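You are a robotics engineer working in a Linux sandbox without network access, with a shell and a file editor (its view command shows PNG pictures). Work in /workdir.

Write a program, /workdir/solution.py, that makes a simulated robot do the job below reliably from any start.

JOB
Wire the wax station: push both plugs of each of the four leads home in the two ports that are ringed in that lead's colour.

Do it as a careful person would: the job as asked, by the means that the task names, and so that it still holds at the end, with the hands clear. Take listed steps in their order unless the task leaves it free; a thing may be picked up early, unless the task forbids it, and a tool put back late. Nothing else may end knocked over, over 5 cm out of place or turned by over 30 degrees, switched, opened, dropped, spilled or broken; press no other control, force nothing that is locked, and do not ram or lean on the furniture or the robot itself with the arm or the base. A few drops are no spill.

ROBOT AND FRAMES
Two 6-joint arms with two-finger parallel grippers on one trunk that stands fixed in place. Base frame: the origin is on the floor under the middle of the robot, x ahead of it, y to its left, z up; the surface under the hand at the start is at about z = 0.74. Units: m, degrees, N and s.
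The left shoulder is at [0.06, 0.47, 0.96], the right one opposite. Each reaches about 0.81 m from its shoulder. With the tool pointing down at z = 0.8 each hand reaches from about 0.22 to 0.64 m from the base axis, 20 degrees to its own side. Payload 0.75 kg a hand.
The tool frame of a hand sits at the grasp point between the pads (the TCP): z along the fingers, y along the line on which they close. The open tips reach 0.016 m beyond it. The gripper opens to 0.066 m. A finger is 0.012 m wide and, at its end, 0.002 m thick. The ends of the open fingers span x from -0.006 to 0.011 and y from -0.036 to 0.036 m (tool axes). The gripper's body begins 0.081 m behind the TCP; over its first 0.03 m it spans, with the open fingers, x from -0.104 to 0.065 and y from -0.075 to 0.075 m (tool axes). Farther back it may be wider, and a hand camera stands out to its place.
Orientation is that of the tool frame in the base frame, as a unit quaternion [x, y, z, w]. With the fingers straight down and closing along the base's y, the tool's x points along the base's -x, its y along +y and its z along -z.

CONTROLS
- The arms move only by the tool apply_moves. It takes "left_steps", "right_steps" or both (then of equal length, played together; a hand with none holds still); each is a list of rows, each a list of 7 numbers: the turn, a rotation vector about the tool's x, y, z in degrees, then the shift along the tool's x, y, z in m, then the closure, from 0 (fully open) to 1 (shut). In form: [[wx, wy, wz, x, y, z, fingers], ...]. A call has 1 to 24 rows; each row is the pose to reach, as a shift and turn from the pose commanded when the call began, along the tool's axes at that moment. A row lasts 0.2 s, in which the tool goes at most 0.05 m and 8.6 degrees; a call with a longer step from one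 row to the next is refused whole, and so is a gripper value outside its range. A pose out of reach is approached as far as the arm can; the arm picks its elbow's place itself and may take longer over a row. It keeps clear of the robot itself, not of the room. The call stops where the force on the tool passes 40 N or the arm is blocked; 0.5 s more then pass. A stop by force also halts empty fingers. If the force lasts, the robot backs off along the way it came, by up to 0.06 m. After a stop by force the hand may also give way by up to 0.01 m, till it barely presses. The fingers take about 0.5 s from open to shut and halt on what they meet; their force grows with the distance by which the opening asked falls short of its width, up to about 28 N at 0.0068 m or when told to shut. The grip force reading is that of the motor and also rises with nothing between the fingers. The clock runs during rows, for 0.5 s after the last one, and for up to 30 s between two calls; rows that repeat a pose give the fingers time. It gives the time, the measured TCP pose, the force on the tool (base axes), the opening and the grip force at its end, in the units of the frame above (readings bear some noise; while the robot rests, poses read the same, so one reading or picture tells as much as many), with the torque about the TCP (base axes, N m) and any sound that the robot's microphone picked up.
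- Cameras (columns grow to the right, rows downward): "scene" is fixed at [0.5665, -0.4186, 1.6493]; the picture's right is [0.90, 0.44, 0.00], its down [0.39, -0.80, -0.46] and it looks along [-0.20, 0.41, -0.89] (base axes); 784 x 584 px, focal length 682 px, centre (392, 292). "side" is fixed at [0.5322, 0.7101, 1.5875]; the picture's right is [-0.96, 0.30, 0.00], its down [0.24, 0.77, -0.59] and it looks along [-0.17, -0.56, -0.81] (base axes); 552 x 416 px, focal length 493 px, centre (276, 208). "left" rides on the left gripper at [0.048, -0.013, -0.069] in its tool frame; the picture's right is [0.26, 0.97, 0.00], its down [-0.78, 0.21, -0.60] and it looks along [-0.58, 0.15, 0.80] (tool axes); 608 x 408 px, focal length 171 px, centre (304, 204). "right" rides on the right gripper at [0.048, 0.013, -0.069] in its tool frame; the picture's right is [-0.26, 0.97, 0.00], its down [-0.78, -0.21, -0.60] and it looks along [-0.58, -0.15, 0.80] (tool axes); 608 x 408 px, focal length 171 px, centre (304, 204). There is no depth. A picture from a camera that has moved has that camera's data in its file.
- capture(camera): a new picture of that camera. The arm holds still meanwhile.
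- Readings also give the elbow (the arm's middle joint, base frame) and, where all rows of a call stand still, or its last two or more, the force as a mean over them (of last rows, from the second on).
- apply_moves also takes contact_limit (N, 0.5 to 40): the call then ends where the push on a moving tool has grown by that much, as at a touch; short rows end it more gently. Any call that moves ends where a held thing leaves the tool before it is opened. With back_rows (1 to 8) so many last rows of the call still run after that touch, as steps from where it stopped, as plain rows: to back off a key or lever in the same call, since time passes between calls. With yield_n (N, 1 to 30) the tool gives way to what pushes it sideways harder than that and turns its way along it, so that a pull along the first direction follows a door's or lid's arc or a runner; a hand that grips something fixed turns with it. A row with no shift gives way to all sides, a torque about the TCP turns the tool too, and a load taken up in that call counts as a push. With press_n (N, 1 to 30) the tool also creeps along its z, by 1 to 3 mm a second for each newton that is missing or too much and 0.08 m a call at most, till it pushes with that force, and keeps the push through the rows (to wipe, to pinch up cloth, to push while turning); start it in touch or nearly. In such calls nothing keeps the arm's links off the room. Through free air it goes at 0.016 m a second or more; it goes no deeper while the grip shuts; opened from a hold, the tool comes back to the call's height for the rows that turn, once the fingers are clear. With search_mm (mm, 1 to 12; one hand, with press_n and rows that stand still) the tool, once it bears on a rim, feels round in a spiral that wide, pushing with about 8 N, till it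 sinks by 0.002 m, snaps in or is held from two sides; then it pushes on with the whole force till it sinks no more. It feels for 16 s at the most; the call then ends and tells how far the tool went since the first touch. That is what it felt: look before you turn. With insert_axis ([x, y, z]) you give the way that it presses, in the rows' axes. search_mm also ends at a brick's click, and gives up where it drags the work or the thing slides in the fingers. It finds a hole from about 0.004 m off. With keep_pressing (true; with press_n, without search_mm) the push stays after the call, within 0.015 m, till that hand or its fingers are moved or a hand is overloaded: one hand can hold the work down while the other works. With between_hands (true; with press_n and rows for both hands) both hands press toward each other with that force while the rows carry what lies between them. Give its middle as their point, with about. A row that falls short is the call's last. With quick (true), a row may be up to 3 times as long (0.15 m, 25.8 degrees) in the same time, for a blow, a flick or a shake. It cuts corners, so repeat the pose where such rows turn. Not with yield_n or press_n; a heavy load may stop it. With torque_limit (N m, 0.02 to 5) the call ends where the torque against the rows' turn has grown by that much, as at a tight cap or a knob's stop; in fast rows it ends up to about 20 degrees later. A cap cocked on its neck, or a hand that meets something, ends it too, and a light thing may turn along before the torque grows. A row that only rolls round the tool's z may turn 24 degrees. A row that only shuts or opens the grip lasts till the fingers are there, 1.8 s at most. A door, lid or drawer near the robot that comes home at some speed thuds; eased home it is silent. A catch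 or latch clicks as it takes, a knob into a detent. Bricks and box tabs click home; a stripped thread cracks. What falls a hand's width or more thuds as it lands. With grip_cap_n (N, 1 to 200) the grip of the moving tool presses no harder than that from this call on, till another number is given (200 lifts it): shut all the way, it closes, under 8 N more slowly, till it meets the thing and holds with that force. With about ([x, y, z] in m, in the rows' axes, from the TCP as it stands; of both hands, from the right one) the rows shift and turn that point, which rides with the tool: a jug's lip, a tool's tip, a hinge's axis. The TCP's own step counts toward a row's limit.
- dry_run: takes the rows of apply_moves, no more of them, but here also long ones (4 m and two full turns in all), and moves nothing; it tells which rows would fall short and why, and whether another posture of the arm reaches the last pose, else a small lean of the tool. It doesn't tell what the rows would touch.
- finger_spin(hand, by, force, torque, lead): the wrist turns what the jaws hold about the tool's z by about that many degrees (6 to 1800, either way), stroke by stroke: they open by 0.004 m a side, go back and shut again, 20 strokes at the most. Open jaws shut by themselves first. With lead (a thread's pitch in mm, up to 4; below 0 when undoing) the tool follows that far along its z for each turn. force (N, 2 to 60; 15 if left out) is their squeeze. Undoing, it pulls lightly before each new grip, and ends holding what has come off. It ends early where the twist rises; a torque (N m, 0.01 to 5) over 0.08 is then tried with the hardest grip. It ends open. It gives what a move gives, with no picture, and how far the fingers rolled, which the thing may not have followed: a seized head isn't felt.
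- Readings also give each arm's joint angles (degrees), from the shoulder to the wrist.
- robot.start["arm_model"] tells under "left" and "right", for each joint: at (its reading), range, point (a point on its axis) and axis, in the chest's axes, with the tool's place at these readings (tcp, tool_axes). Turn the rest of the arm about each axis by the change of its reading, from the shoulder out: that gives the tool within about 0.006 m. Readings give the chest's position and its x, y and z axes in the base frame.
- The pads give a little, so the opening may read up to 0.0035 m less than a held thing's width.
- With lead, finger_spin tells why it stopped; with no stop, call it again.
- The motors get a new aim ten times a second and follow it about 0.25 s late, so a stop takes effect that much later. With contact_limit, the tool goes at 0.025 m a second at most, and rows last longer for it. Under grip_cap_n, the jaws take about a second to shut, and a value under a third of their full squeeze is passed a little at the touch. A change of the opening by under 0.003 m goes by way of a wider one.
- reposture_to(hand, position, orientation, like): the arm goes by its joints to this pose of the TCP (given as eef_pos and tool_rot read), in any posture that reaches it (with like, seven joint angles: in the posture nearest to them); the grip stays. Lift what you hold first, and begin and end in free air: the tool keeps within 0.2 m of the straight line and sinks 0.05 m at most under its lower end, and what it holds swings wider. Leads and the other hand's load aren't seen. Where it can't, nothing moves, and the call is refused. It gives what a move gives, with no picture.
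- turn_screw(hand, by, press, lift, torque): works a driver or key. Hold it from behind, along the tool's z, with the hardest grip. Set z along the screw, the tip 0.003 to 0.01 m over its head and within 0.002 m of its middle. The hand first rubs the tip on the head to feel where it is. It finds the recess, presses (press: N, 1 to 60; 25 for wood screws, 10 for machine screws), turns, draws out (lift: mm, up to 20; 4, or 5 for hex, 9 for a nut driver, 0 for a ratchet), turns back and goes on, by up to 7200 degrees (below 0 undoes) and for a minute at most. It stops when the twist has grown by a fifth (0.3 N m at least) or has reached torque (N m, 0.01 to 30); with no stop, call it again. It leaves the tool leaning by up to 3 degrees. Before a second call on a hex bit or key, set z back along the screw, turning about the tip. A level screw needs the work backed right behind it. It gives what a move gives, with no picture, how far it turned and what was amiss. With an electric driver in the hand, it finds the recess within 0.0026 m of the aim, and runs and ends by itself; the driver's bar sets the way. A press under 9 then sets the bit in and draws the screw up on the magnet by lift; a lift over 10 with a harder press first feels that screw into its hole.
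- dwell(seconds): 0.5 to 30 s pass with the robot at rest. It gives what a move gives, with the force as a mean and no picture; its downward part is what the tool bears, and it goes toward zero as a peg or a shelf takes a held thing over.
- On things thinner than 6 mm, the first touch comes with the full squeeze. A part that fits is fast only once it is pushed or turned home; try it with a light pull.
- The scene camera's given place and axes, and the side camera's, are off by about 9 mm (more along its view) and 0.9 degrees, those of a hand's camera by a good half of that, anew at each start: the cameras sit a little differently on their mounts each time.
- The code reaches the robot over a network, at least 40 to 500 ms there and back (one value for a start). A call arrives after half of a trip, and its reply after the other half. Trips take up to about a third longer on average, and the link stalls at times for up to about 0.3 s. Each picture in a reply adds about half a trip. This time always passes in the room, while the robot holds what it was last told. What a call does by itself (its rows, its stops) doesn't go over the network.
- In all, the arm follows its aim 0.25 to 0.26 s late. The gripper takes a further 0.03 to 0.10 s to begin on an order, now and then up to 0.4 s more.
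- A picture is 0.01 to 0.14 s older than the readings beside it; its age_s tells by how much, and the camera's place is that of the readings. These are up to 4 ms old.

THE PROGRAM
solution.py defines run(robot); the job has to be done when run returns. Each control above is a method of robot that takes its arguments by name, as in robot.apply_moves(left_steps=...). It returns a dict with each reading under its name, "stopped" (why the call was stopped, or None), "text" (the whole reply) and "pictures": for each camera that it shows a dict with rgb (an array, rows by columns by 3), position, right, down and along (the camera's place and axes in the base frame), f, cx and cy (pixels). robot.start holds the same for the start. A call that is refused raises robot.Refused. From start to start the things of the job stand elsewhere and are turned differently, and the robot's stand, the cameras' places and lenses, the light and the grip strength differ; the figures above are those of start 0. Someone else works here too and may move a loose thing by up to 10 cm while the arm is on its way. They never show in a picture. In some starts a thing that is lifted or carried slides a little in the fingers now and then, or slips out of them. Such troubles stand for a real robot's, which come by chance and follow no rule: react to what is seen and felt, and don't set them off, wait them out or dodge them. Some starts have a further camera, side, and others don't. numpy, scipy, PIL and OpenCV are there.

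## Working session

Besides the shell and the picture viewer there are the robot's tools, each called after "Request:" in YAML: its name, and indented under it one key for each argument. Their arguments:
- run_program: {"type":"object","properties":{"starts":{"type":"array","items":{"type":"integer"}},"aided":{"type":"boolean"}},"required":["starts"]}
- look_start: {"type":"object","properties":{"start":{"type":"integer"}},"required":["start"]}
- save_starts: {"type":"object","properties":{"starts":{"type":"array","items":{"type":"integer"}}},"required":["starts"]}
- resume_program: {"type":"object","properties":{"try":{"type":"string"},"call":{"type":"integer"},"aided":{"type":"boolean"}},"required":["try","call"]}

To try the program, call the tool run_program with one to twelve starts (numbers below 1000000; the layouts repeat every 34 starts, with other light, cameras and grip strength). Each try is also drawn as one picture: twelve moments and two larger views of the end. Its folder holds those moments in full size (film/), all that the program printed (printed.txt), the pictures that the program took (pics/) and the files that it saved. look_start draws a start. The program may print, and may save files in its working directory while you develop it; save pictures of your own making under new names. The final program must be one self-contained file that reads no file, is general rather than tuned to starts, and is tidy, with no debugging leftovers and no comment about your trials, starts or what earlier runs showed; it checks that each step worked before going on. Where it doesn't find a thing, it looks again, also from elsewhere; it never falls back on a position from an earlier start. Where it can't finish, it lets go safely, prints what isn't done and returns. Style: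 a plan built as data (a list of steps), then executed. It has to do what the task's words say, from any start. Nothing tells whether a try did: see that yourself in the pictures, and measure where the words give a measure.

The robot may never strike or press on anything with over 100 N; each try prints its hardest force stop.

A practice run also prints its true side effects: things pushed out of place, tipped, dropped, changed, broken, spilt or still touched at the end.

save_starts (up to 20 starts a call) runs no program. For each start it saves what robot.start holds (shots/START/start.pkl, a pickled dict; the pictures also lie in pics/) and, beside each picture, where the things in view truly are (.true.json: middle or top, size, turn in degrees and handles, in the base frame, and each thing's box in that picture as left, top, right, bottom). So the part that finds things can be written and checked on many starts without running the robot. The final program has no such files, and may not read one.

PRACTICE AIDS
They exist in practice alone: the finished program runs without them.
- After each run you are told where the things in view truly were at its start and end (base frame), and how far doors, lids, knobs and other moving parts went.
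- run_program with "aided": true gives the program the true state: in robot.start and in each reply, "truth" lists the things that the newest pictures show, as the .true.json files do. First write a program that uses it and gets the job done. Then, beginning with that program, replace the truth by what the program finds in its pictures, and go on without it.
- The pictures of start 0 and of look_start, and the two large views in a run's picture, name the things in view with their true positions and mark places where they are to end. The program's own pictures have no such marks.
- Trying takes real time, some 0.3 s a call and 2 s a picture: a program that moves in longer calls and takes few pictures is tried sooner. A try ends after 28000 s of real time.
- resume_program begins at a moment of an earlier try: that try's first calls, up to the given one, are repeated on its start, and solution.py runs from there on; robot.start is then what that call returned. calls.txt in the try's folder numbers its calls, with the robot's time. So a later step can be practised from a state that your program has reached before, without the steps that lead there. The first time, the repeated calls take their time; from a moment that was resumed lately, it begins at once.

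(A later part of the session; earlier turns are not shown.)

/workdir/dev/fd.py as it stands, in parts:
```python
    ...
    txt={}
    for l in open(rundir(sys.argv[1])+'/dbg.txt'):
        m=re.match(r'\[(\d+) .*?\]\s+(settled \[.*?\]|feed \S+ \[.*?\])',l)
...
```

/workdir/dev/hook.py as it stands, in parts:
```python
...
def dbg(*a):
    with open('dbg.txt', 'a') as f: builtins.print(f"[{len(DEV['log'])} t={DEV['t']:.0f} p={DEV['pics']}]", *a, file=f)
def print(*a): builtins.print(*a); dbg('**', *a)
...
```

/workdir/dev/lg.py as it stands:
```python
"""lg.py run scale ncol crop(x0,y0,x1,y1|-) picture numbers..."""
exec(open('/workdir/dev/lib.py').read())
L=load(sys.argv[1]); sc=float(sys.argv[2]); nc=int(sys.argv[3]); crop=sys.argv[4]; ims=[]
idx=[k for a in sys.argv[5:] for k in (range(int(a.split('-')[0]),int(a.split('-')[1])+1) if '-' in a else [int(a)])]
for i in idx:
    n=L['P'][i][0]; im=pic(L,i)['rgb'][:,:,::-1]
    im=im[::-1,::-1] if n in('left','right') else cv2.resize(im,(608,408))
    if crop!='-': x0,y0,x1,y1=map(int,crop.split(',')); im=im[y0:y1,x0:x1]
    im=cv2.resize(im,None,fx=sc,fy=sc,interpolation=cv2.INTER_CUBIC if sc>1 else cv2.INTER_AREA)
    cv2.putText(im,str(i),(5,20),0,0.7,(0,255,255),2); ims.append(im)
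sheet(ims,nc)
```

View /workdir/runs/014_start1/film.png

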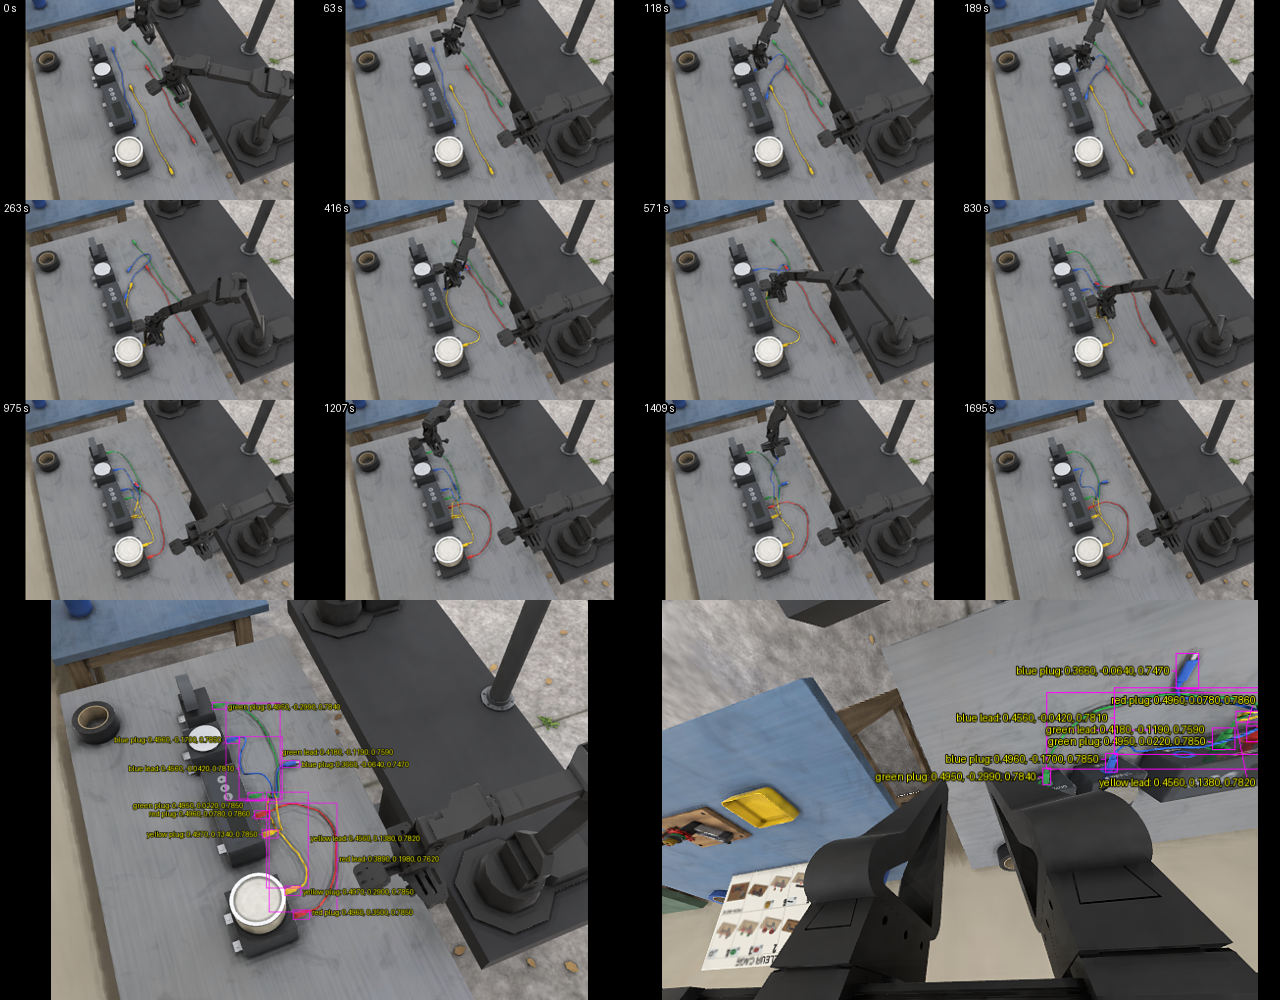

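```bash
cd /workdir; cat > dev/br.py <<'E'
"""br.py rundir-prefix [from to]: brief log, feeds on one line"""
import sys,re,glob
f=glob.glob(f'/workdir/runs/{sys.argv[1]}*')[0]+'/dbg.txt'
a,b=(int(x) for x in sys.argv[2:4]) if len(sys.argv)>3 else (0,99999)
acc=''
for l in open(f):
    m=re.match(r'\[(\d+) t=(\d+) p=(\d+)\] +(.*)',l)
    if not m: print(l.rstrip()); continue
    c,t,p,s=m.groups()
    if not a<=int(c)<=b: continue
    s=re.sub(r' +',' ',s).replace('[ ','[').replace(' ]',']')
    if s.startswith('went') or re.match(r'\*\* \w+ plug',s) and not re.match(r'\*\* \w+ plug, (left|right)',s): continue
    if s.startswith('**') and 'plug, ' in s: acc+=' '+s.split(', ')[1]; continue
    if s.startswith('feed'):
        m=re.match(r'feed (\S+) \[(.*?)\]',s); v=[float(x) for x in m[2].split()]; F=float(m[1])
        acc+=f" {F:.0f}:{v[0]:.1f}"+(f"({v[1]:.1f},{v[2]:.1f})" if abs(F)<5 else ''); continue
    if s.startswith('settled'): acc+=' S'; continue
    if s.startswith('HEARD'): acc+=' '+s[6:].upper(); continue
    if s.startswith('STOP'): acc+=' BLK' if 'blocked' in s else ' '+s; continue
    if s.startswith('down'): acc+=' '+s.split(' F')[0]; continue
    if s.startswith('gap'): acc+=' '+s; continue
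    if s.startswith('ring'): acc+=' ring'+s[s.index('['):].replace('-0. ','0 ').replace('0. ','0 ').replace('[0 ','['); continue
    if s.startswith('PLAN review'): acc+=' (review)'; continue
    if acc: print('     '+acc); acc=''
    if s.startswith('fit'): acc=f" p{p} "+s.replace('pitch ','p').replace('yaw ','y').replace('share ','s'); continue
    if s.startswith('PLAN'): s='PLAN '+s.split('|')[1]
    print(f'[{c} t{t} p{p}]',s)
print('     '+acc)
E
python3 dev/br.py 014_start1 0 470
```

```text
[0 t0 p0] PLAN 
[33 t67 p16] red [515.8 347.2 784.7] -0.5 6
[33 t67 p16] yellow [515.6 287.2 784.4] -0.5 7
[33 t67 p16] yellow [515. 131.2 784.] -0.5 9
[33 t67 p16] red [514.8 75.3 783.7] -0.4 9
[33 t67 p16] green [514.4 19.4 783.3] -0.4 8
[33 t67 p16] blue [514.1 -36.5 783.1] -0.4 8
[33 t67 p16] blue [512.7 -172.5 782.8] -0.6 4
[33 t67 p16] green [511.4 -302.6 782.5] -0.3 5
[33 t67 p16] [0.2 0.3 -0.4 -1.2 -1.3 -3.1] [-2.6 -2.1 7.6] [-0.2 0.1 -0.1]
[33 t67 p16] [-1.1 0.2 0.3 1.9 -0.5 -1.] [7.7 -2. -8.8] [0.3 -0.2 0.]
[33 t67 p16] PLAN  r[326, -149, 744]-84 g[331, -354, 744]-80 b[462, -349, 745]-93 y[452, -58, 745]-88 b[503, 141, 744]85 r[275, 333, 744]96 y[432, 432, 744]92 g[251, 113, 744]102
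[33 t67 p16] MOVE cost -3.15 b[462, -349, 745]-93 port y -0.173 hold [-1.2 0. 15.2] tilt 22 roll 15 gap 0.024 seat 0 tail b[503, 141, 744]85 crowd 0.02
      right hand: seat it.
      p17 fit [2.1 -0.9 0.1] p-1.8 y-0.9 s0.98 S down [-0.5 0.4 3.1] gap 11.7
      p18 fit [-0.5 -0.1 1.3] p5.7 y1.3 s0.56 ring[-0.1 0.3] S 0:-18.1(-0.2,-0.5) 0:-14.6(0.6,0.7) 0:-12.3(0.1,0.3) 0:-10.3(0.1,0.5) 4:-9.6(0.1,0.9) 8:-9.5 12:-9.2 -0:-15.1(-0.7,0.5)
      p19 fit [-0.4 -0. 0.] p-0.7 y-0.1 s0.48 ring[-0.1 0.2] S 0:-18.7(0.3,0.4) 0:-14.7(-0.4,0.1) 0:-12.3(0.7,0.5) 0:-10.5(1.0,-1.4) 4:-10.3(1.0,-1.5) 8:-10.2 12:-10.2 -0:-17.1(0.6,-2.7)
      p20 fit [-0.5 -0.1 -0.6] p-5.6 y-0.9 s0.56 ring[0.1 0.3] S 0:-17.0(-1.0,2.0) 0:-15.9(-0.3,1.4) 0:-12.5(0.2,2.0) 0:-10.6(0.1,1.4) 4:-9.1(0.1,1.5) 8:-8.8 12:-7.8 -0:-15.0(2.1,0.5)
      p21 fit [-0. -0.1 0.1] p-0.7 y-0.6 s0.60 ring[0 0.3] S 0:-18.5(0.5,-0.8) 0:-16.0(0.0,-1.0) 0:-12.7(0.9,-1.1) 0:-11.0(0.3,-1.4) 4:-10.6(0.3,-1.3) 8:-10.6 12:-10.3 -0:-17.2(-0.0,-1.6)
      p22 fit [-0.1 0.1 0.3] p1.7 y0.3 s0.61 ring[0 0.4] S 0:-17.6(1.4,0.5) 0:-14.7(1.8,0.7) 0:-12.6(1.6,0.3) 0:-11.2(2.2,-1.1) 4:-10.9(2.6,-1.2) 8:-10.7 12:-10.7 -0:-17.4(3.1,-2.1)
      p23 fit [-0.1 -0. -0.2] p-2.1 y-0.1 s0.60 ring[0 0.3] S 0:-18.0(-1.3,0.3) 0:-15.0(-1.5,-0.2) 0:-12.5(-1.3,0.2) 0:-11.2(-0.2,1.0) 4:-10.5(-0.5,1.3) 8:-9.8 12:-8.0 -0:-15.2(-0.9,1.7)
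[108 t205 p23] ** Step 'seat' failed: the plug does not go in.
      down [1. 2.8 2.6] (review)
[116 t222 p24] PLAN  y[431, 433, 744]93 r[326, -149, 744]-84? g[331, -354, 744]-80? y[452, -58, 745]-88? b[448, 12, 744]85? r[275, 333, 744]96? g[251, 113, 744]102? b[420, -180, 744]0?
[116 t222 p24] MOVE cost -1.70 y[431, 433, 744]93 port y 0.287 hold [1.7 0. 13.8] tilt 30 roll -8 gap 0.024 seat 10 tail None crowd 0.00
      left hand: seat it.
      p25 fit [0.7 0.4 1.6] p0.5 y-0.1 s0.97 S down [0.1 -0.9 2.1] gap 11.2
      p26 fit [0. -0. 0.5] p0.6 y0.8 s0.82 ring[-0.2 0.1] S 0:-21.4(-0.2,-0.1) 0:-18.6(0.8,0.1) 0:-16.5(0.2,0.2) 0:-13.2(0.9,-0.3) 4:-11.7(0.8,0.6) 8:-9.9 12:-6.9 16:-5.6 20:-4.7 24:-4.2 28:-3.0 SNAP 32:-0.3 32:-0.0 ring[-0.1 0.]
      p27 fit [0.7 0. 0.1] p-0.1 y-0.1 s0.79 (review) (review)
[149 t292 p29] PLAN  y[449, -72, 745]-125 g[329, -358, 744]-81 b[425, -176, 745]41 b[499, -11, 744]62 r[326, -149, 744]-84? r[275, 333, 744]96? g[251, 113, 744]102?
[149 t292 p29] MOVE cost -3.30 b[425, -176, 745]41 port y -0.173 hold [1.6 0. 14.1] tilt 22 roll 15 gap 0.024 seat 0 tail b[499, -11, 744]62 crowd 0.00
      right hand: seat it.
      p30 fit [0.5 0.1 -0.2] p-1.6 y0.4 s0.97 S down [2. 0.8 3.8] gap 11.6
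      p31 fit [-2.1 -0.3 0.9] p-1.5 y0.4 s0.65 ring[-0.2 0.3] S 0:-17.6(0.2,-0.1) 0:-13.9(-0.4,0.7) 0:-11.7(-0.4,-0.2) 0:-10.5(-0.1,0.1) 4:-9.4(0.1,0.0) 8:-8.9 12:-7.7 -0:-14.9(1.2,-0.4)
      p32 fit [-0.1 -0. 0.5] p1.1 y-0.3 s0.60 ring[0 0.2] S 0:-18.4(0.0,0.4) 0:-15.5(-0.8,-0.7) 0:-11.5(-0.0,0.1) 0:-10.4(-0.1,0.3) 4:-8.9(-0.2,0.5) 8:-7.9 12:-7.3 16:-6.4 SNAP 20:-2.7 20:-1.8 ring[-0.3 0.3]
      p33 fit [0.5 -0. 0.1] p-0.2 y0.1 s0.52 (review)
[189 t367 p34] PLAN  y[439, -85, 744]-133 b[380, -270, 745]51 g[329, -358, 744]-81? r[326, -149, 744]-84? r[275, 333, 744]96? g[251, 113, 744]102?
[189 t367 p34] MOVE cost -0.28 b[380, -270, 745]51 port y -0.037 hold [2.2 0. 14.6] tilt 30 roll 15 gap 0.024 seat 5 tail None crowd 0.00
      right hand: seat it.
      p35 fit [1. 0.4 0.1] p-1.5 y0.1 s0.92 S down [-0.2 -0.8 3.3] gap 11.3
      p36 fit [-2.7 -0.4 0.9] p-0.1 y0.5 s0.60 ring[-0.2 -0.3] S 0:-17.7(0.3,-0.4) 0:-14.7(-1.1,-0.7) 0:-12.0(0.1,-1.3) 0:-10.6(-0.2,-0.8) 4:-9.7(-0.0,-0.5) 8:-9.3 12:-7.7 -0:-16.8(0.2,-2.8)
      p37 fit [-0.3 0.1 0.5] p1.5 y-0.3 s0.68 ring[0.1 -0.2] S 0:-18.0(1.0,-0.5) 0:-15.4(-0.7,0.4) 0:-12.3(0.6,0.5) 0:-10.3(-0.1,0.2) 4:-9.2(-0.0,0.2) 8:-8.0 12:-7.7 -0:-15.6(1.6,-0.5)
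      p38 fit [-0.4 -0. 0.2] p-0.2 y-0.5 s0.64 ring[0 -0.2] S 0:-17.3(0.0,2.2) 0:-15.0(-0.0,1.7) 0:-12.9(0.2,0.5) 0:-10.7(-0.3,0.6) 4:-10.3(-0.4,0.6) 8:-9.3 12:-7.9 -0:-12.2(-0.5,0.5)
      p39 fit [-0.2 -0. 0.1] p-0.4 y-0.1 s0.70 ring[0.2 -0.1] S 0:-18.6(0.8,-2.7) 0:-16.2(0.7,-2.3) 0:-12.2(0.4,-1.0) 0:-11.6(1.1,-1.4) 4:-11.4(1.2,-1.7) 8:-11.3 12:-10.7 -0:-20.4(3.0,-4.8)
      p40 fit [0.7 0.2 0.8] p7.0 y0.2 s0.61 ring[-0.2 -0.1] S 0:-18.6(1.7,0.5) 0:-15.7(1.8,-0.2) 0:-12.1(2.6,0.7) S 0:-18.2(1.0,-0.7) 0:-15.0(1.4,-0.2) 0:-11.5(1.9,-0.0) 0:-10.8(2.2,-0.5) 4:-10.6(2.2,-0.6) 8:-10.5 12:-10.4 -0:-17.5(2.6,-2.3)
      p41 fit [-0.4 -0.1 -0.5] p-2.8 y-0.1 s0.62 ring[-0.2 -0.3] S 0:-18.4(-1.2,-1.7) 0:-15.7(-2.3,-1.1) 0:-12.0(-1.8,0.0) 0:-10.6(-0.1,0.3) 4:-9.6(-0.5,0.5) 8:-9.1 12:-7.3 16:-6.6 SNAP 20:-2.3 20:-2.1 ring[-0.3 -0.1]
      p42 fit [0.9 -0.2 0.1] p-0.2 y0.7 s0.58 (review)
[282 t527 p43] PLAN  g[247, 130, 745]100 y[439, -85, 744]-133? g[329, -358, 744]-81? r[326, -149, 744]-84? r[275, 333, 744]96?
[282 t527 p43] MOVE cost 0.71 g[247, 130, 745]100 port y 0.019 hold [1.7 0. 13.8] tilt 30 roll 8 gap 0.024 seat -10 tail None crowd 0.00
      left hand: seat it.
      p44 fit [-2.7 1. 0.3] p-0.6 y0.8 s0.97 S down [0.9 -0.9 3.] gap 11.7
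      p45 fit [0.4 -0.1 0.4] p-0.2 y1.0 s0.65 ring[0 -0.2] S 0:-18.8(0.3,0.3) 0:-16.0(-0.1,-0.3) 0:-10.4(-0.5,1.8) S 0:-18.5(-0.2,-0.2) 0:-16.3(-0.4,-0.9) 0:-12.0(-0.1,0.3) 0:-9.0(0.7,0.1) 4:-8.5(0.7,0.4) 8:-6.8 12:-5.5 16:-5.0 20:-4.0 SNAP 24:-0.2 24:-0.0 ring[-0.2 -0.4]
      p46 fit [1.1 0.3 0.] p-0.6 y-0.7 s0.77 (review)
[316 t596 p47] PLAN  r[331, -150, 745]-80 g[329, -365, 745]-79 y[439, -85, 744]-133? r[275, 333, 744]96?
[316 t596 p47] MOVE cost -0.77 g[329, -365, 745]-79 port y -0.303 hold [1.2 0. 12.8] tilt 30 roll 0 gap 0.024 seat -10 tail None crowd 0.00
      right hand: seat it.
      p48 fit [-0.2 -1. 0.1] p-1.2 y-0.4 s0.91 S down [0.3 0.2 2.5] gap 11.6
      p49 fit [-0.4 -0.3 1.8] p2.7 y1.4 s0.50 ring[0 0.5] S 0:-18.8(0.2,-0.3) 0:-15.7(-0.7,1.1) 0:-11.8(-0.5,0.5) 0:-9.4(0.6,0.4) 4:-8.3(0.5,0.9) 8:-7.3 12:-6.3 16:-5.3 20:-2.9 SNAP 24:-0.5 24:-0.3 ring[0 0.5]
      p50 fit [0.8 0.1 0.] p0.1 y-0.8 s0.48 (review)
[344 t650 p51] PLAN  y[438, -86, 745]-133 r[331, -150, 745]-80? r[275, 333, 744]96?
[344 t650 p51] MOVE cost 1.15 y[438, -86, 745]-133 port y 0.131 hold [0.8 0. 10.2] tilt -5 roll 0 gap 0.019 seat None tail None crowd 0.00
      right hand: lay it.
      p52 fit [-1. 0.2 0.6] p0.1 y-0.1 s0.94 S down [1.3 2. 2.5] gap 11.4 down [12.7 -1.2 5.8] (review)
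[357 t680 p53] PLAN  r[364, -108, 744]-47 y[345, -65, 746]-133 r[275, 333, 744]96?
[357 t680 p53] MOVE cost 0.63 y[345, -65, 746]-133 port y 0.131 hold [2.2 0. 14.6] tilt 30 roll 15 gap 0.024 seat 0 tail None crowd 0.02
      left hand: seat it.
      p54 fit [-1.3 2.1 -0.2] p-1.0 y-7.0 s0.50 S down [0.3 0.4 1.8] gap 11.8
      p55 fit [2.6 0.2 2.3] p-3.6 y-0.9 s0.39
[368 t710 p55] ** Step 'seat' failed: the plug does not lie well in the fingers.
      down [4.1 -1.1 3.6] (review)
[375 t724 p56] PLAN  y[409, 117, 745]-115 r[364, -108, 744]-47? r[275, 333, 744]96?
[375 t724 p56] MOVE cost 0.26 y[409, 117, 745]-115 port y 0.131 hold [3.8 0. 11.3] tilt 30 roll 0 gap 0.024 seat 0 tail None crowd 0.00
      left hand: seat it.
      p57 fit [0.8 -0.2 1.7] p2.5 y1.2 s0.96 S down [1.4 -1.1 0.7] gap 11.7
      p58 fit [-0.1 -0. 0.2] p4.1 y0.9 s0.85 ring[0 0.1] S 0:-22.1(-0.4,-0.5) 0:-19.4(0.1,-0.8) 0:-17.1(-0.4,0.3) 0:-14.0(-2.0,0.3) 4:-13.8(-2.1,0.2) 8:-13.7 12:-13.6 -0:-18.8(-1.2,-0.7)
      p59 fit [0. -0. -0.] p-0.0 y0.6 s0.84 ring[0 0.] S 0:-21.7(-0.2,0.0) 0:-19.7(-0.5,0.2) 0:-17.3(-1.6,0.5) S 0:-22.3(1.2,0.2) 0:-18.9(-0.3,-0.2) 0:-16.3(-1.7,-0.2) S 0:-22.3(0.7,1.0) 0:-19.8(-0.2,-1.0) 0:-16.3(-1.5,0.7) 0:-14.5(-2.0,0.3) 4:-14.0(-2.1,0.1) 8:-14.0 12:-13.7 -0:-19.1(-1.1,-2.3)
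      p60 fit [0. -0.1 0.1] p0.2 y0.1 s0.84 ring[0.1 0.] S 0:-22.1(-0.2,2.3) 0:-20.3(-0.7,1.5) 0:-16.4(-1.2,1.2) S 0:-22.7(0.5,1.8) 0:-20.0(0.0,0.6) 0:-16.7(-1.1,1.0) S 0:-22.3(-0.2,1.8) 0:-20.1(-0.9,1.4) 0:-18.0(-1.4,1.0) 0:-14.5(-1.7,1.5) 4:-14.0(-1.6,2.0) 8:-13.8 12:-13.7 -0:-18.5(1.1,0.6)
      p61 fit [0. -0. 0.] p0.1 y-0.0 s0.83 ring[0.1 0.] S 0:-22.5(-0.8,-2.3) 0:-21.5(-0.9,-2.9) 0:-17.8(-2.7,-1.4) S 0:-21.7(0.4,-1.6) 0:-20.1(0.4,-1.8) 0:-17.2(-1.0,-1.7) S 0:-22.6(-0.1,-2.2) 0:-20.2(-0.4,-1.8) 0:-17.3(-1.5,-1.3) 0:-14.1(-1.9,-1.3) 4:-13.9(-1.9,-1.3) 8:-13.7 12:-13.6 -0:-20.1(1.9,-2.6)
      p62 fit [-0.1 -0. 0.1] p0.0 y-0.1 s0.80 ring[0.2 0.] S 0:-21.8(2.2,-0.6) 0:-19.4(1.3,-0.9) 0:-16.4(0.4,-0.5) S 0:-24.1(1.4,-0.2) 0:-19.8(-0.2,-0.0) 0:-16.6(-0.1,-0.4) S 0:-20.8(1.4,-0.1) 0:-19.8(1.7,0.3) 0:-17.1(0.6,0.1) 0:-14.1(-0.5,0.1) 4:-12.6(0.5,0.3)
```

```bash
cd /workdir; python3 dev/br.py 014_start1 471 900 | cut -c1-330
```

```text
      8:-10.1 12:-9.6 16:-7.0 20:-5.3 SNAP 24:-0.7 24:-0.5 ring[0.2 -0.2]
      p63 fit [1.1 0.3 0.1] p-0.2 y-1.1 s0.81 (review)
[482 t907 p64] PLAN  r[277, 341, 745]94 r[364, -108, 744]-47?
[482 t907 p64] MOVE cost 0.61 r[277, 341, 745]94 port y 0.347 hold [1.2 0. 12.8] tilt 30 roll 0 gap 0.024 seat 15 tail None crowd 0.00
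      left hand: seat it.
      p65 fit [0.6 -0. 1.3] p0.1 y0.3 s0.97 S down [1.2 -1. 1.1] gap 12.0
      p66 fit [-0.3 -0.1 0.5] p1.6 y0.4 s0.81 ring[-0.2 0.] S 0:-18.8(1.0,-1.4) 0:-15.0(-0.3,0.3) 0:-12.5(0.2,-0.5) 0:-9.5(0.3,0.5) 4:-8.4(0.2,0.8) 8:-8.1 12:-7.0 16:-4.4 SNAP 20:-1.5 20:-0.2 ring[-0.2 0.]
      p67 fit [0.8 -0. 0.1] p-0.2 y0.4 s0.76 (review)
[509 t959 p68] PLAN  r[437, -59, 744]-30
[509 t959 p68] MOVE cost 0.59 r[437, -59, 744]-30 port y 0.075 hold [1.2 0. 12.8] tilt 30 roll 0 gap 0.024 seat 0 tail None crowd 0.15
      left hand: seat it.
      p69 fit [-0. 2.9 0.2] p-0.5 y-8.4 s0.39
[511 t964 p69] ** Step 'hover' failed: the plug is not where it was.
      (review)
[513 t969 p70] PLAN 
[521 t987 p74] PLAN  r[435, -72, 744]-54
[521 t987 p74] MOVE cost 0.40 r[435, -72, 744]-54 port y 0.075 hold [1.2 0. 14.7] tilt 5 roll 0 gap 0.019 seat None tail None crowd 0.00
      right hand: lay it.
      p75 fit [0.4 1.2 0.1] p0.1 y-4.1 s0.29
[524 t997 p75] ** Step 'hover' failed: the plug is not where it was.
      (review)
[526 t1003 p76] PLAN  r[425, -49, 745]-54
[526 t1003 p76] MOVE cost 2.62 r[425, -49, 745]-54 port y 0.075 hold [1.2 0. 14.7] tilt -5 roll 0 gap 0.019 seat None tail None crowd 0.00
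      right hand: lay it.
      p77 fit [-3.7 0.1 0.1] p0.3 y2.0 s0.43
[528 t1011 p77] ** Step 'hover' failed: the plug is not where it was.
      (review)
[530 t1018 p78] PLAN  r[424, -49, 745]-56
[530 t1018 p78] MOVE cost 4.25 r[424, -49, 745]-56 port y 0.075 hold [1.2 0. 12.8] tilt 30 roll 0 gap 0.019 seat 0 tail None crowd 0.27
      left hand: seat it.
      p79 fit [4.6 -0.6 0.7] p-0.1 y1.6 s0.25
[533 t1029 p79] ** Step 'hover' failed: the plug is not where it was.
      (review)
[535 t1034 p80] PLAN  r[430, -61, 745]-52
[535 t1034 p80] MOVE cost 3.61 r[430, -61, 745]-52 port y 0.075 hold [9.2 -0. 14.] tilt -5 roll 0 gap 0.019 seat None tail None crowd 0.00
      right hand: lay it.
      p81 fit [-6.7 0.3 0.3] p-0.2 y-1.5 s0.27
[538 t1045 p81] ** Step 'hover' failed: the plug is not where it was.
[538 t1045 p81] PLAN  r[430, -61, 745]-52?
[538 t1045 p81] MOVE cost 5.00 r[502, 347, 785]-1 port y 0.347 hold [1.2 0. 12.8] tilt 30 roll 10 gap 0.024 seat 10 tail r[430, -61, 745]-52? crowd 0.00
      left hand: seat it.
      p82 fit [-0.5 -0.3 0.7] p-0.6 y0.7 s0.80 S down [0.1 0.5 0.2] gap 11.5 -0:-4.3(0.9,0.7) POP -0:-11.5(-2.1,3.3) -6:-23.5
      p83 fit [-1.3 -0.1 -0.5] p-0.2 y0.8 s0.82 ring[-0.1 0.] S 0:-17.6(0.2,-0.5) 0:-15.1(-0.3,0.3) 0:-12.1(0.9,0.3) 0:-8.9(0.8,0.6) 4:-8.0(0.5,0.6) 8:-6.4 12:-5.6 16:-5.3 20:-3.0 SNAP 24:-0.6 24:-0.4 ring[-0.2 0.1]
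      p84 fit [0.8 0.3 0.2] p-0.3 y-0.6 s0.80 (review)
[572 t1112 p85] PLAN  r[381, 214, 744]-21
[572 t1112 p85] MOVE cost 1.39 r[381, 214, 744]-21 port y 0.075 hold [2.2 0. 14.6] tilt 30 roll 15 gap 0.024 seat 0 tail None crowd 0.00
      left hand: seat it.
      p86 fit [2.4 -1.7 1.5] p0.3 y0.5 s0.96 S down [-0.5 -1.3 2.8] gap 11.6
      p87 fit [0. -0.1 0.9] p1.0 y0.2 s0.69 ring[-0.4 -0.2] S 0:-18.8(-0.2,0.1) 0:-16.1(-1.0,0.0) 0:-14.1(-2.4,-0.6) S 0:-18.5(-0.6,-0.1) 0:-17.2(-1.4,-0.5) 0:-11.1(0.8,-0.5) 0:-10.2(0.1,-1.2) 4:-8.2(0.3,-0.8) 8:-7.4 12:-6.8 16:-5.8 20:-4.6 SNAP 24:-0.1 24:0.1 ring[-0.2 -0.1]
      p88 fit [0.9 0. 0.1] p-0.4 y0.2 s0.78
[604 t1170 p88] PLAN 
      ring[-0.2 0.3]
      p89 fit [0.8 0.2 0.1] p-0.4 y-0.3 s0.78 ring[-0.4 0.2]
      p90 fit [0.5 -0.6 0.] p0.6 y1.5 s0.80 ring[0.1 -0.2]
      p91 fit [-0.1 -0.4 0.1] p0.5 y0.9 s0.87 ring[-0.1 -0.]
      p92 fit [0.1 1.1 0.2] p-0.4 y-3.0 s0.81 ring[0 0.1]
      p93 fit [0.7 0.8 -0.1] p-0.2 y-1.2 s0.26
[615 t1194 p93] ** Step 'inspect' failed: a blue port is empty.
[615 t1194 p93] PLAN 
[621 t1206 p96] PLAN  b[433, -50, 745]-96
[621 t1206 p96] MOVE cost -0.18 b[433, -50, 745]-96 port y -0.037 hold [1.2 0. 14.7] tilt -5 roll 0 gap 0.019 seat None tail None crowd 0.00
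      right hand: lay it.
      p97 fit [-1.7 0.4 0.1] p0.1 y0.4 s0.37
[623 t1213 p97] ** Step 'hover' failed: the plug is not where it was.
      (review)
[625 t1220 p98] PLAN  b[434, -54, 745]-99
[625 t1220 p98] MOVE cost 0.44 b[434, -54, 745]-99 port y -0.037 hold [-0.4 0. 16.1] tilt 30 roll 15 gap 0.024 seat -25 tail None crowd 0.02
      left hand: seat it.
      p99 fit [3.2 0.1 0.7] p-0.0 y11.0 s0.39
[628 t1230 p99] ** Step 'hover' failed: the plug is not where it was.
      (review)
[630 t1236 p100] PLAN 
[636 t1250 p103] PLAN  b[434, -71, 745]-87
[636 t1250 p103] MOVE cost 0.04 b[434, -71, 745]-87 port y -0.037 hold [1.7 0. 13.8] tilt 30 roll 8 gap 0.024 seat -25 tail None crowd 0.00
      left hand: seat it.
      p104 fit [-3. 1. -0.4] p0.1 y6.4 s0.35
[638 t1258 p104] ** Step 'hover' failed: the plug is not where it was.
      (review)
[640 t1263 p105] PLAN  b[505, -39, 745]-27
[640 t1263 p105] MOVE cost 3.47 b[505, -39, 745]-27 port y -0.037 hold [-5. 0. 18.7] tilt 25 roll 24 gap 0.019 seat None tail None crowd 0.00
      right hand: lay it.
      p106 fit [0. 0. 0.] p-0.0 y0.0 s0.00
[643 t1275 p106] ** Step 'hover' failed: the plug is not where it was.
      (review)
[645 t1280 p107] PLAN  b[433, -55, 744]-88
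[645 t1280 p107] MOVE cost 0.73 b[433, -55, 744]-88 port y -0.037 hold [1. 0. 12.4] tilt -25 roll 0 gap 0.019 seat None tail None crowd 0.00
      right hand: lay it.
      p108 fit [-0.3 1. 0.1] p-0.1 y-2.8 s0.26
[647 t1287 p108] ** Step 'hover' failed: the plug is not where it was.
      (review)
[649 t1294 p109] PLAN  b[433, -53, 744]-91
[649 t1294 p109] MOVE cost 2.02 b[433, -53, 744]-91 port y -0.037 hold [1.7 0. 13.8] tilt 30 roll 8 gap 0.019 seat -25 tail None crowd 0.03
      left hand: seat it.
      p110 fit [4.6 0.2 1.] p-0.4 y3.6 s0.39
[652 t1305 p110] ** Step 'hover' failed: the plug is not where it was.
[652 t1305 p110] PLAN  b[433, -53, 744]-91?
[652 t1305 p110] MOVE cost 5.00 b[499, -173, 783]-1 port y -0.173 hold [1.2 0. 12.8] tilt 30 roll 0 gap 0.024 seat 0 tail b[433, -53, 744]-91? crowd 0.00
      right hand: seat it.
      p111 fit [-1.1 0.6 0.6] p-0.6 y-2.6 s0.50 S down [-1.1 -2.4 -1.5] gap 11.3 -0:-1.3(-0.1,0.7) -0:-2.6(-0.2,0.6) -6:-7.6 POP -12:-28.9 STOP stopped in row 12 (right hand): the force on the tool passed its limit THUD
[665 t1335 p111] ** Step 'tow' failed: the right arm stopped in row 12 (right hand): the force on the tool passed its limit at 40 N (the readings are from after the stop); the commanded pose is now the measured one.
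      (review)
[670 t1344 p112] PLAN  b[502, -14, 745]-19
[670 t1344 p112] MOVE cost 4.63 b[502, -14, 745]-19 port y -0.037 hold [-0.8 0. 15.3] tilt 30 roll 8 gap 0.019 seat 10 tail None crowd 0.01
      right hand: seat it.
      p113 fit [0. 0.7 0.] p-0.0 y-0.1 s0.02
[672 t1349 p113] ** Step 'hover' failed: the plug is not where it was.
[672 t1349 p113] PLAN  b[502, -14, 745]-19?
      POP, THUD
[674 t1355 p114] PLAN  b[384, -185, 745]-131 b[502, -14, 745]-19?
[674 t1355 p114] MOVE cost 2.38 b[384, -185, 745]-131 port y -0.173 hold [1.2 0. 14.7] tilt -5 roll 0 gap 0.019 seat None tail None crowd 0.00
      right hand: lay it.
      p115 fit [0.3 0.7 0.9] p0.0 y-1.7 s0.86 S down [1.7 1.3 1.2] gap 11.6 down [2.9 1.5 2.8] (review)
[688 t1388 p116] PLAN  b[348, -168, 745]-135 b[378, -54, 744]-179
[688 t1388 p116] MOVE cost 2.74 b[348, -168, 745]-135 port y -0.173 hold [0.8 0. 10.2] tilt -5 roll 0 gap 0.019 seat None tail None crowd 0.00
      right hand: lay it.
      p117 fit [-0.7 -0. 0.7] p0.3 y-0.1 s0.88 S down [3.3 2.6 2.5] gap 11.6 down [3.9 3.7 2.] (review)
[702 t1421 p118] PLAN  b[368, -209, 744]-122 b[375, -56, 745]179
[702 t1421 p118] MOVE cost 3.02 b[368, -209, 744]-122 port y -0.173 hold [2.2 0. 14.6] tilt 30 roll -15 gap 0.024 seat 0 tail None crowd 0.00
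      right hand: seat it.
      p119 fit [0.5 -1.2 0.8] p-0.3 y-0.8 s0.88 S down [0.3 -0.3 3.6] gap 11.4
      p120 fit [-1.6 -0.4 1.5] p3.1 y1.1 s0.57 ring[-0.2 0.1] S 0:-17.7(-2.0,-0.1) 0:-15.6(-0.3,-0.5) 0:-12.0(0.2,0.0) 0:-11.0(1.0,-0.3) 4:-10.5(1.2,-0.0) 8:-10.6 12:-9.4 -0:-16.7(2.5,-0.9)
      p121 fit [-1. -0. 0.2] p0.3 y-1.4 s0.68 ring[0 0.] S 0:-17.4(-0.2,0.0) 0:-15.0(0.6,0.6) 0:-12.0(-0.3,0.3) 0:-10.4(-0.4,0.3) 4:-8.9(-0.3,0.3) 8:-8.6 12:-7.9 -0:-15.5(0.9,0.4)
      p122 fit [-0.4 -0. 0.3] p0.9 y-0.3 s0.68 ring[-0.3 -0.2] S 0:-18.0(-0.3,0.1) 0:-15.2(0.4,0.9) 0:-12.6(-0.3,1.2) 0:-10.8(-0.3,1.2) 4:-9.2(-0.4,1.3) 8:-9.0 12:-8.6 -0:-15.5(0.2,1.0)
      p123 fit [-0. 0. 0.] p-0.0 y-0.1 s0.69 ring[0 -0.] S 0:-19.0(-0.6,-1.5) 0:-15.1(-0.6,-1.0) 0:-12.6(1.0,-1.1) 0:-12.3(1.8,-3.0) 4:-12.3(1.9,-3.2) 8:-12.2 12:-12.2
      p124 fit [-0.1 0. 0.1] p0.2 y0.1 s0.72 ring[0.2 -0.2] S 0:-18.4(2.2,-0.5) 0:-16.1(2.1,-0.7) 0:-12.9(2.2,-0.3) 0:-12.5(2.6,-1.3) 4:-12.3(2.6,-1.5) 8:-12.3 12:-12.2
      p125 fit [-0. 0. 0.] p-0.4 y-0.3 s0.71 ring[0.3 -0.1] S 0:-18.9(-1.2,-0.6) 0:-15.5(-1.1,0.2) 0:-12.1(-1.0,-0.5) 0:-11.7(-0.7,-0.7) 4:-11.5(-0.3,-0.5) 8:-9.9 12:-8.7 -0:-15.1(1.5,-0.4)
[773 t1545 p125] ** Step 'seat' failed: the plug does not go in.
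      down [2.6 1.7 3.2] (review)
[780 t1560 p126] PLAN  b[445, -145, 745]-66 b[375, -56, 745]179?
[780 t1560 p126] MOVE cost 1.43 b[445, -145, 745]-66 port y -0.173 hold [0.8 0. 10.2] tilt 5 roll 0 gap 0.019 seat None tail None crowd 0.00
      right hand: lay it.
      p127 fit [-0.4 -0.5 0.4] p-0.4 y0.0 s0.97 S down [2.7 1.5 2.3] gap 11.7 down [0.7 2.1 1.2] (review)
[795 t1598 p128] PLAN  b[371, -63, 744]175 b[359, -121, 745]-104
[795 t1598 p128] MOVE cost 3.75 b[359, -121, 745]-104 port y -0.173 hold [1.2 0. 12.8] tilt 30 roll 0 gap 0.024 seat 0 tail None crowd 0.00
      right hand: seat it.
      p129 fit [0.3 -1.3 0.7] p-1.6 y-0.6 s0.94 S down [-0.4 0.3 2.5] gap 11.6
      p130 fit [-1.7 -0.5 1.1] p0.7 y0.6 s0.46 ring[-0.1 0.2] S 0:-19.3(-0.6,-1.2) 0:-15.1(-0.8,0.2) 0:-12.1(1.1,1.0) S 0:-17.1(1.0,0.4) 0:-15.4(-0.9,-0.0) 0:-11.8(1.2,0.9) S 0:-17.9(-0.1,0.0) 0:-15.6(-0.2,0.5) 0:-11.4(-0.4,0.1) 0:-10.2(0.0,0.6) 4:-9.8(0.0,0.7) 8:-8.2 12:-6.5 16:-5.8 20:-3.9 SNAP 24:-1.2 24:-1.2 ring[-0.1 0.3]
      p131 fit [0.7 0. 0.1] p-0.2 y-0.2 s0.52
[829 t1663 p131] PLAN  b[371, -63, 744]175?
      ring[0.1 0.5]
      p132 fit [-0.2 0.8 -0.1] p0.6 y-2.2 s0.51 ring[-0.1 -0.1]
      p133 fit [0.8 -0.1 0.1] p-0.4 y0.5 s0.51 ring[-0.2 0.]
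      p134 fit [0.9 -0. 0.1] p-0.3 y0.7 s0.80 ring[0.1 0.2]
      p135 fit [-0.6 -0.4 0.] p0.3 y1.0 s0.68 ring[-0.3 0.6]
      p136 fit [0. -0.3 -0.] p0.2 y0.9 s0.80 ring[-0.3 0.4]
      p137 fit [0.8 0.1 0.1] p-0.4 y-0.1 s0.81
[842 t1690 p137] PLAN  b[371, -63, 744]175?
[843 t1695 p137] ** Not done: no plug is seen home in the blue port at y = -0.04 m.
[843 t1695 p137] END real 2503 cpu 180
     
```

```bash
cd /workdir; python3 dev/fd.py 014_start1 384-389 394-409 | cut -c1-190
```

```text
385 daim [  2.97   1.10  -5.47 -10.02   3.27  11.41] dq [  2.07   1.15  -4.90 -10.01   3.44  10.66] lead [ 1.05  0.17 -0.05  0.20 -0.13  0.20] 
386 daim [ 0.35  0.03  0.15  0.62 -0.38 -0.34] dq [ 0.39 -0.04  0.16  0.58 -0.25 -0.34] lead [ 1.01  0.24 -0.06  0.24 -0.26  0.19] settled [-0.6 -0.1  0.6]
387 daim [ 0.29  0.39 -0.62 -0.12 -0.01  0.48] dq [ 0.28  0.48 -0.67 -0.30 -0.10  0.74] lead [ 1.03  0.15 -0.01  0.42 -0.17 -0.07] feed 0.0 [-22.1  -0.4  -0.5]
388 daim [ 0.27  0.29 -0.62 -0.18  0.20  0.41] dq [ 0.30  0.30 -0.56 -0.39  0.18  0.54] lead [ 1.00  0.14 -0.07  0.63 -0.14 -0.19] feed 0.0 [-19.4   0.1  -0.8]
389 daim [ 0.24  0.31 -0.67 -0.13  0.21  0.42] dq [ 0.13  0.15 -0.49 -0.10  0.17  0.41] lead [ 1.12  0.30 -0.25  0.61 -0.11 -0.19] feed 0.0 [-17.1  -0.4   0.3]

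394 daim [-4.03 -1.50  2.88 -0.25 -0.53 -1.44] dq [-0.52 -0.66  1.73  1.75 -0.86 -2.16] lead [ 0.26 -1.41  0.85  0.16 -0.31 -0.15] feed -0.0 [-18.8  -1.2  -0.7]
395 daim [-0.70 -1.18  2.38  1.27 -0.54 -2.35] dq [-0.49 -1.29  2.46  0.99 -0.68 -1.58] lead [ 0.05 -1.30  0.77  0.43 -0.17 -0.92] 
397 daim [ 1.10  1.98 -2.26 -1.72  0.87  2.50] dq [ 0.30  0.47 -1.13 -1.26  0.58  1.70] lead [ 0.84  0.21 -0.37 -0.03  0.12 -0.12] settled [ 0.1  1.  -0.4]
398 daim [ 0.22  0.31 -0.68 -0.36  0.11  0.51] dq [ 0.23  0.41 -1.01 -0.91  0.39  0.73] lead [ 0.82  0.11 -0.04  0.52 -0.16 -0.34] feed 0.0 [-21.7  -0.2   0. ]
399 daim [ 0.24  0.27 -0.49 -0.02  0.03  0.44] dq [ 0.15  0.22 -0.49 -0.21  0.17  0.38] lead [ 0.92  0.16 -0.04  0.71 -0.30 -0.28] feed 0.0 [-19.7  -0.5   0.2]
400 daim [ 0.29  0.33 -0.57 -0.06  0.04  0.53] dq [ 0.07  0.26 -0.47  0.15 -0.02  0.35] lead [ 1.14  0.23 -0.14  0.50 -0.24 -0.10] feed 0.0 [-17.3  -1.6   0.5]
401 daim [-0.64 -0.95  1.93  0.88 -0.57 -1.59] dq [-0.37 -0.85  1.88  1.21 -0.68 -1.81] lead [ 0.87  0.13 -0.08  0.17 -0.13  0.11] settled [ 1.5  1.  -0.1]
402 daim [ 0.15  0.27 -0.60 -0.55  0.22  0.79] dq [ 0.21 -0.00 -0.13 -0.66 -0.13  0.93] lead [ 0.81  0.40 -0.55  0.28  0.22 -0.03] feed 0.0 [-22.3   1.2   0.2]
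403 daim [ 0.21  0.46 -0.88 -0.27  0.36  0.51] dq [ 0.04  0.72 -1.33 -0.14  0.86  0.20] lead [ 0.98  0.14 -0.09  0.16 -0.29  0.29] feed 0.0 [-18.9  -0.3  -0.2]
404 daim [ 0.32  0.27 -0.54 -0.34  0.02  0.69] dq [ 0.15  0.38 -0.74 -0.38  0.10  0.74] lead [ 1.14  0.02  0.11  0.20 -0.36  0.23] feed 0.0 [-16.3  -1.7  -0.2]
405 daim [-0.65 -1.07  2.10  0.87 -0.65 -1.63] dq [-0.35 -1.13  2.17  0.74 -0.77 -1.11] lead [ 0.83  0.08  0.04  0.33 -0.25 -0.28] settled [1.2 1.  0. ]
406 daim [ 0.10  0.30 -0.57 -0.19  0.17  0.18] dq [ 0.06  0.08 -0.37 -0.21  0.22  0.31] lead [ 0.88  0.30 -0.17  0.34 -0.30 -0.41] feed 0.0 [-22.3   0.7   1. ]
407 daim [ 0.26  0.43 -0.74 -0.27  0.15  0.44] dq [ 0.19  0.51 -0.54 -0.21 -0.23  0.18] lead [ 0.94  0.22 -0.37  0.27  0.09 -0.15] feed 0.0 [-19.8  -0.2  -1. ]
408 daim [ 0.29  0.34 -0.80 -0.31  0.36  0.63] dq [ 0.10  0.44 -1.26 -0.36  0.92  0.46] lead [ 1.13  0.13  0.10  0.32 -0.47  0.02] feed 0.0 [-16.3  -1.5   0.7]
409 daim [ 0.36  0.30 -0.50 -0.28 -0.00  0.67] dq [ 0.17  0.22 -0.35 -0.24 -0.10  0.58] lead [ 1.32  0.20 -0.05  0.29 -0.37  0.12] feed 0.0 [-14.5  -2.    0.3]
```

```bash
cd /workdir; python3 dev/lg.py 014_start1 2 3 185,130,425,330 68 69 70 75 77 79 92 93 97
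```

```text
(no output)
```

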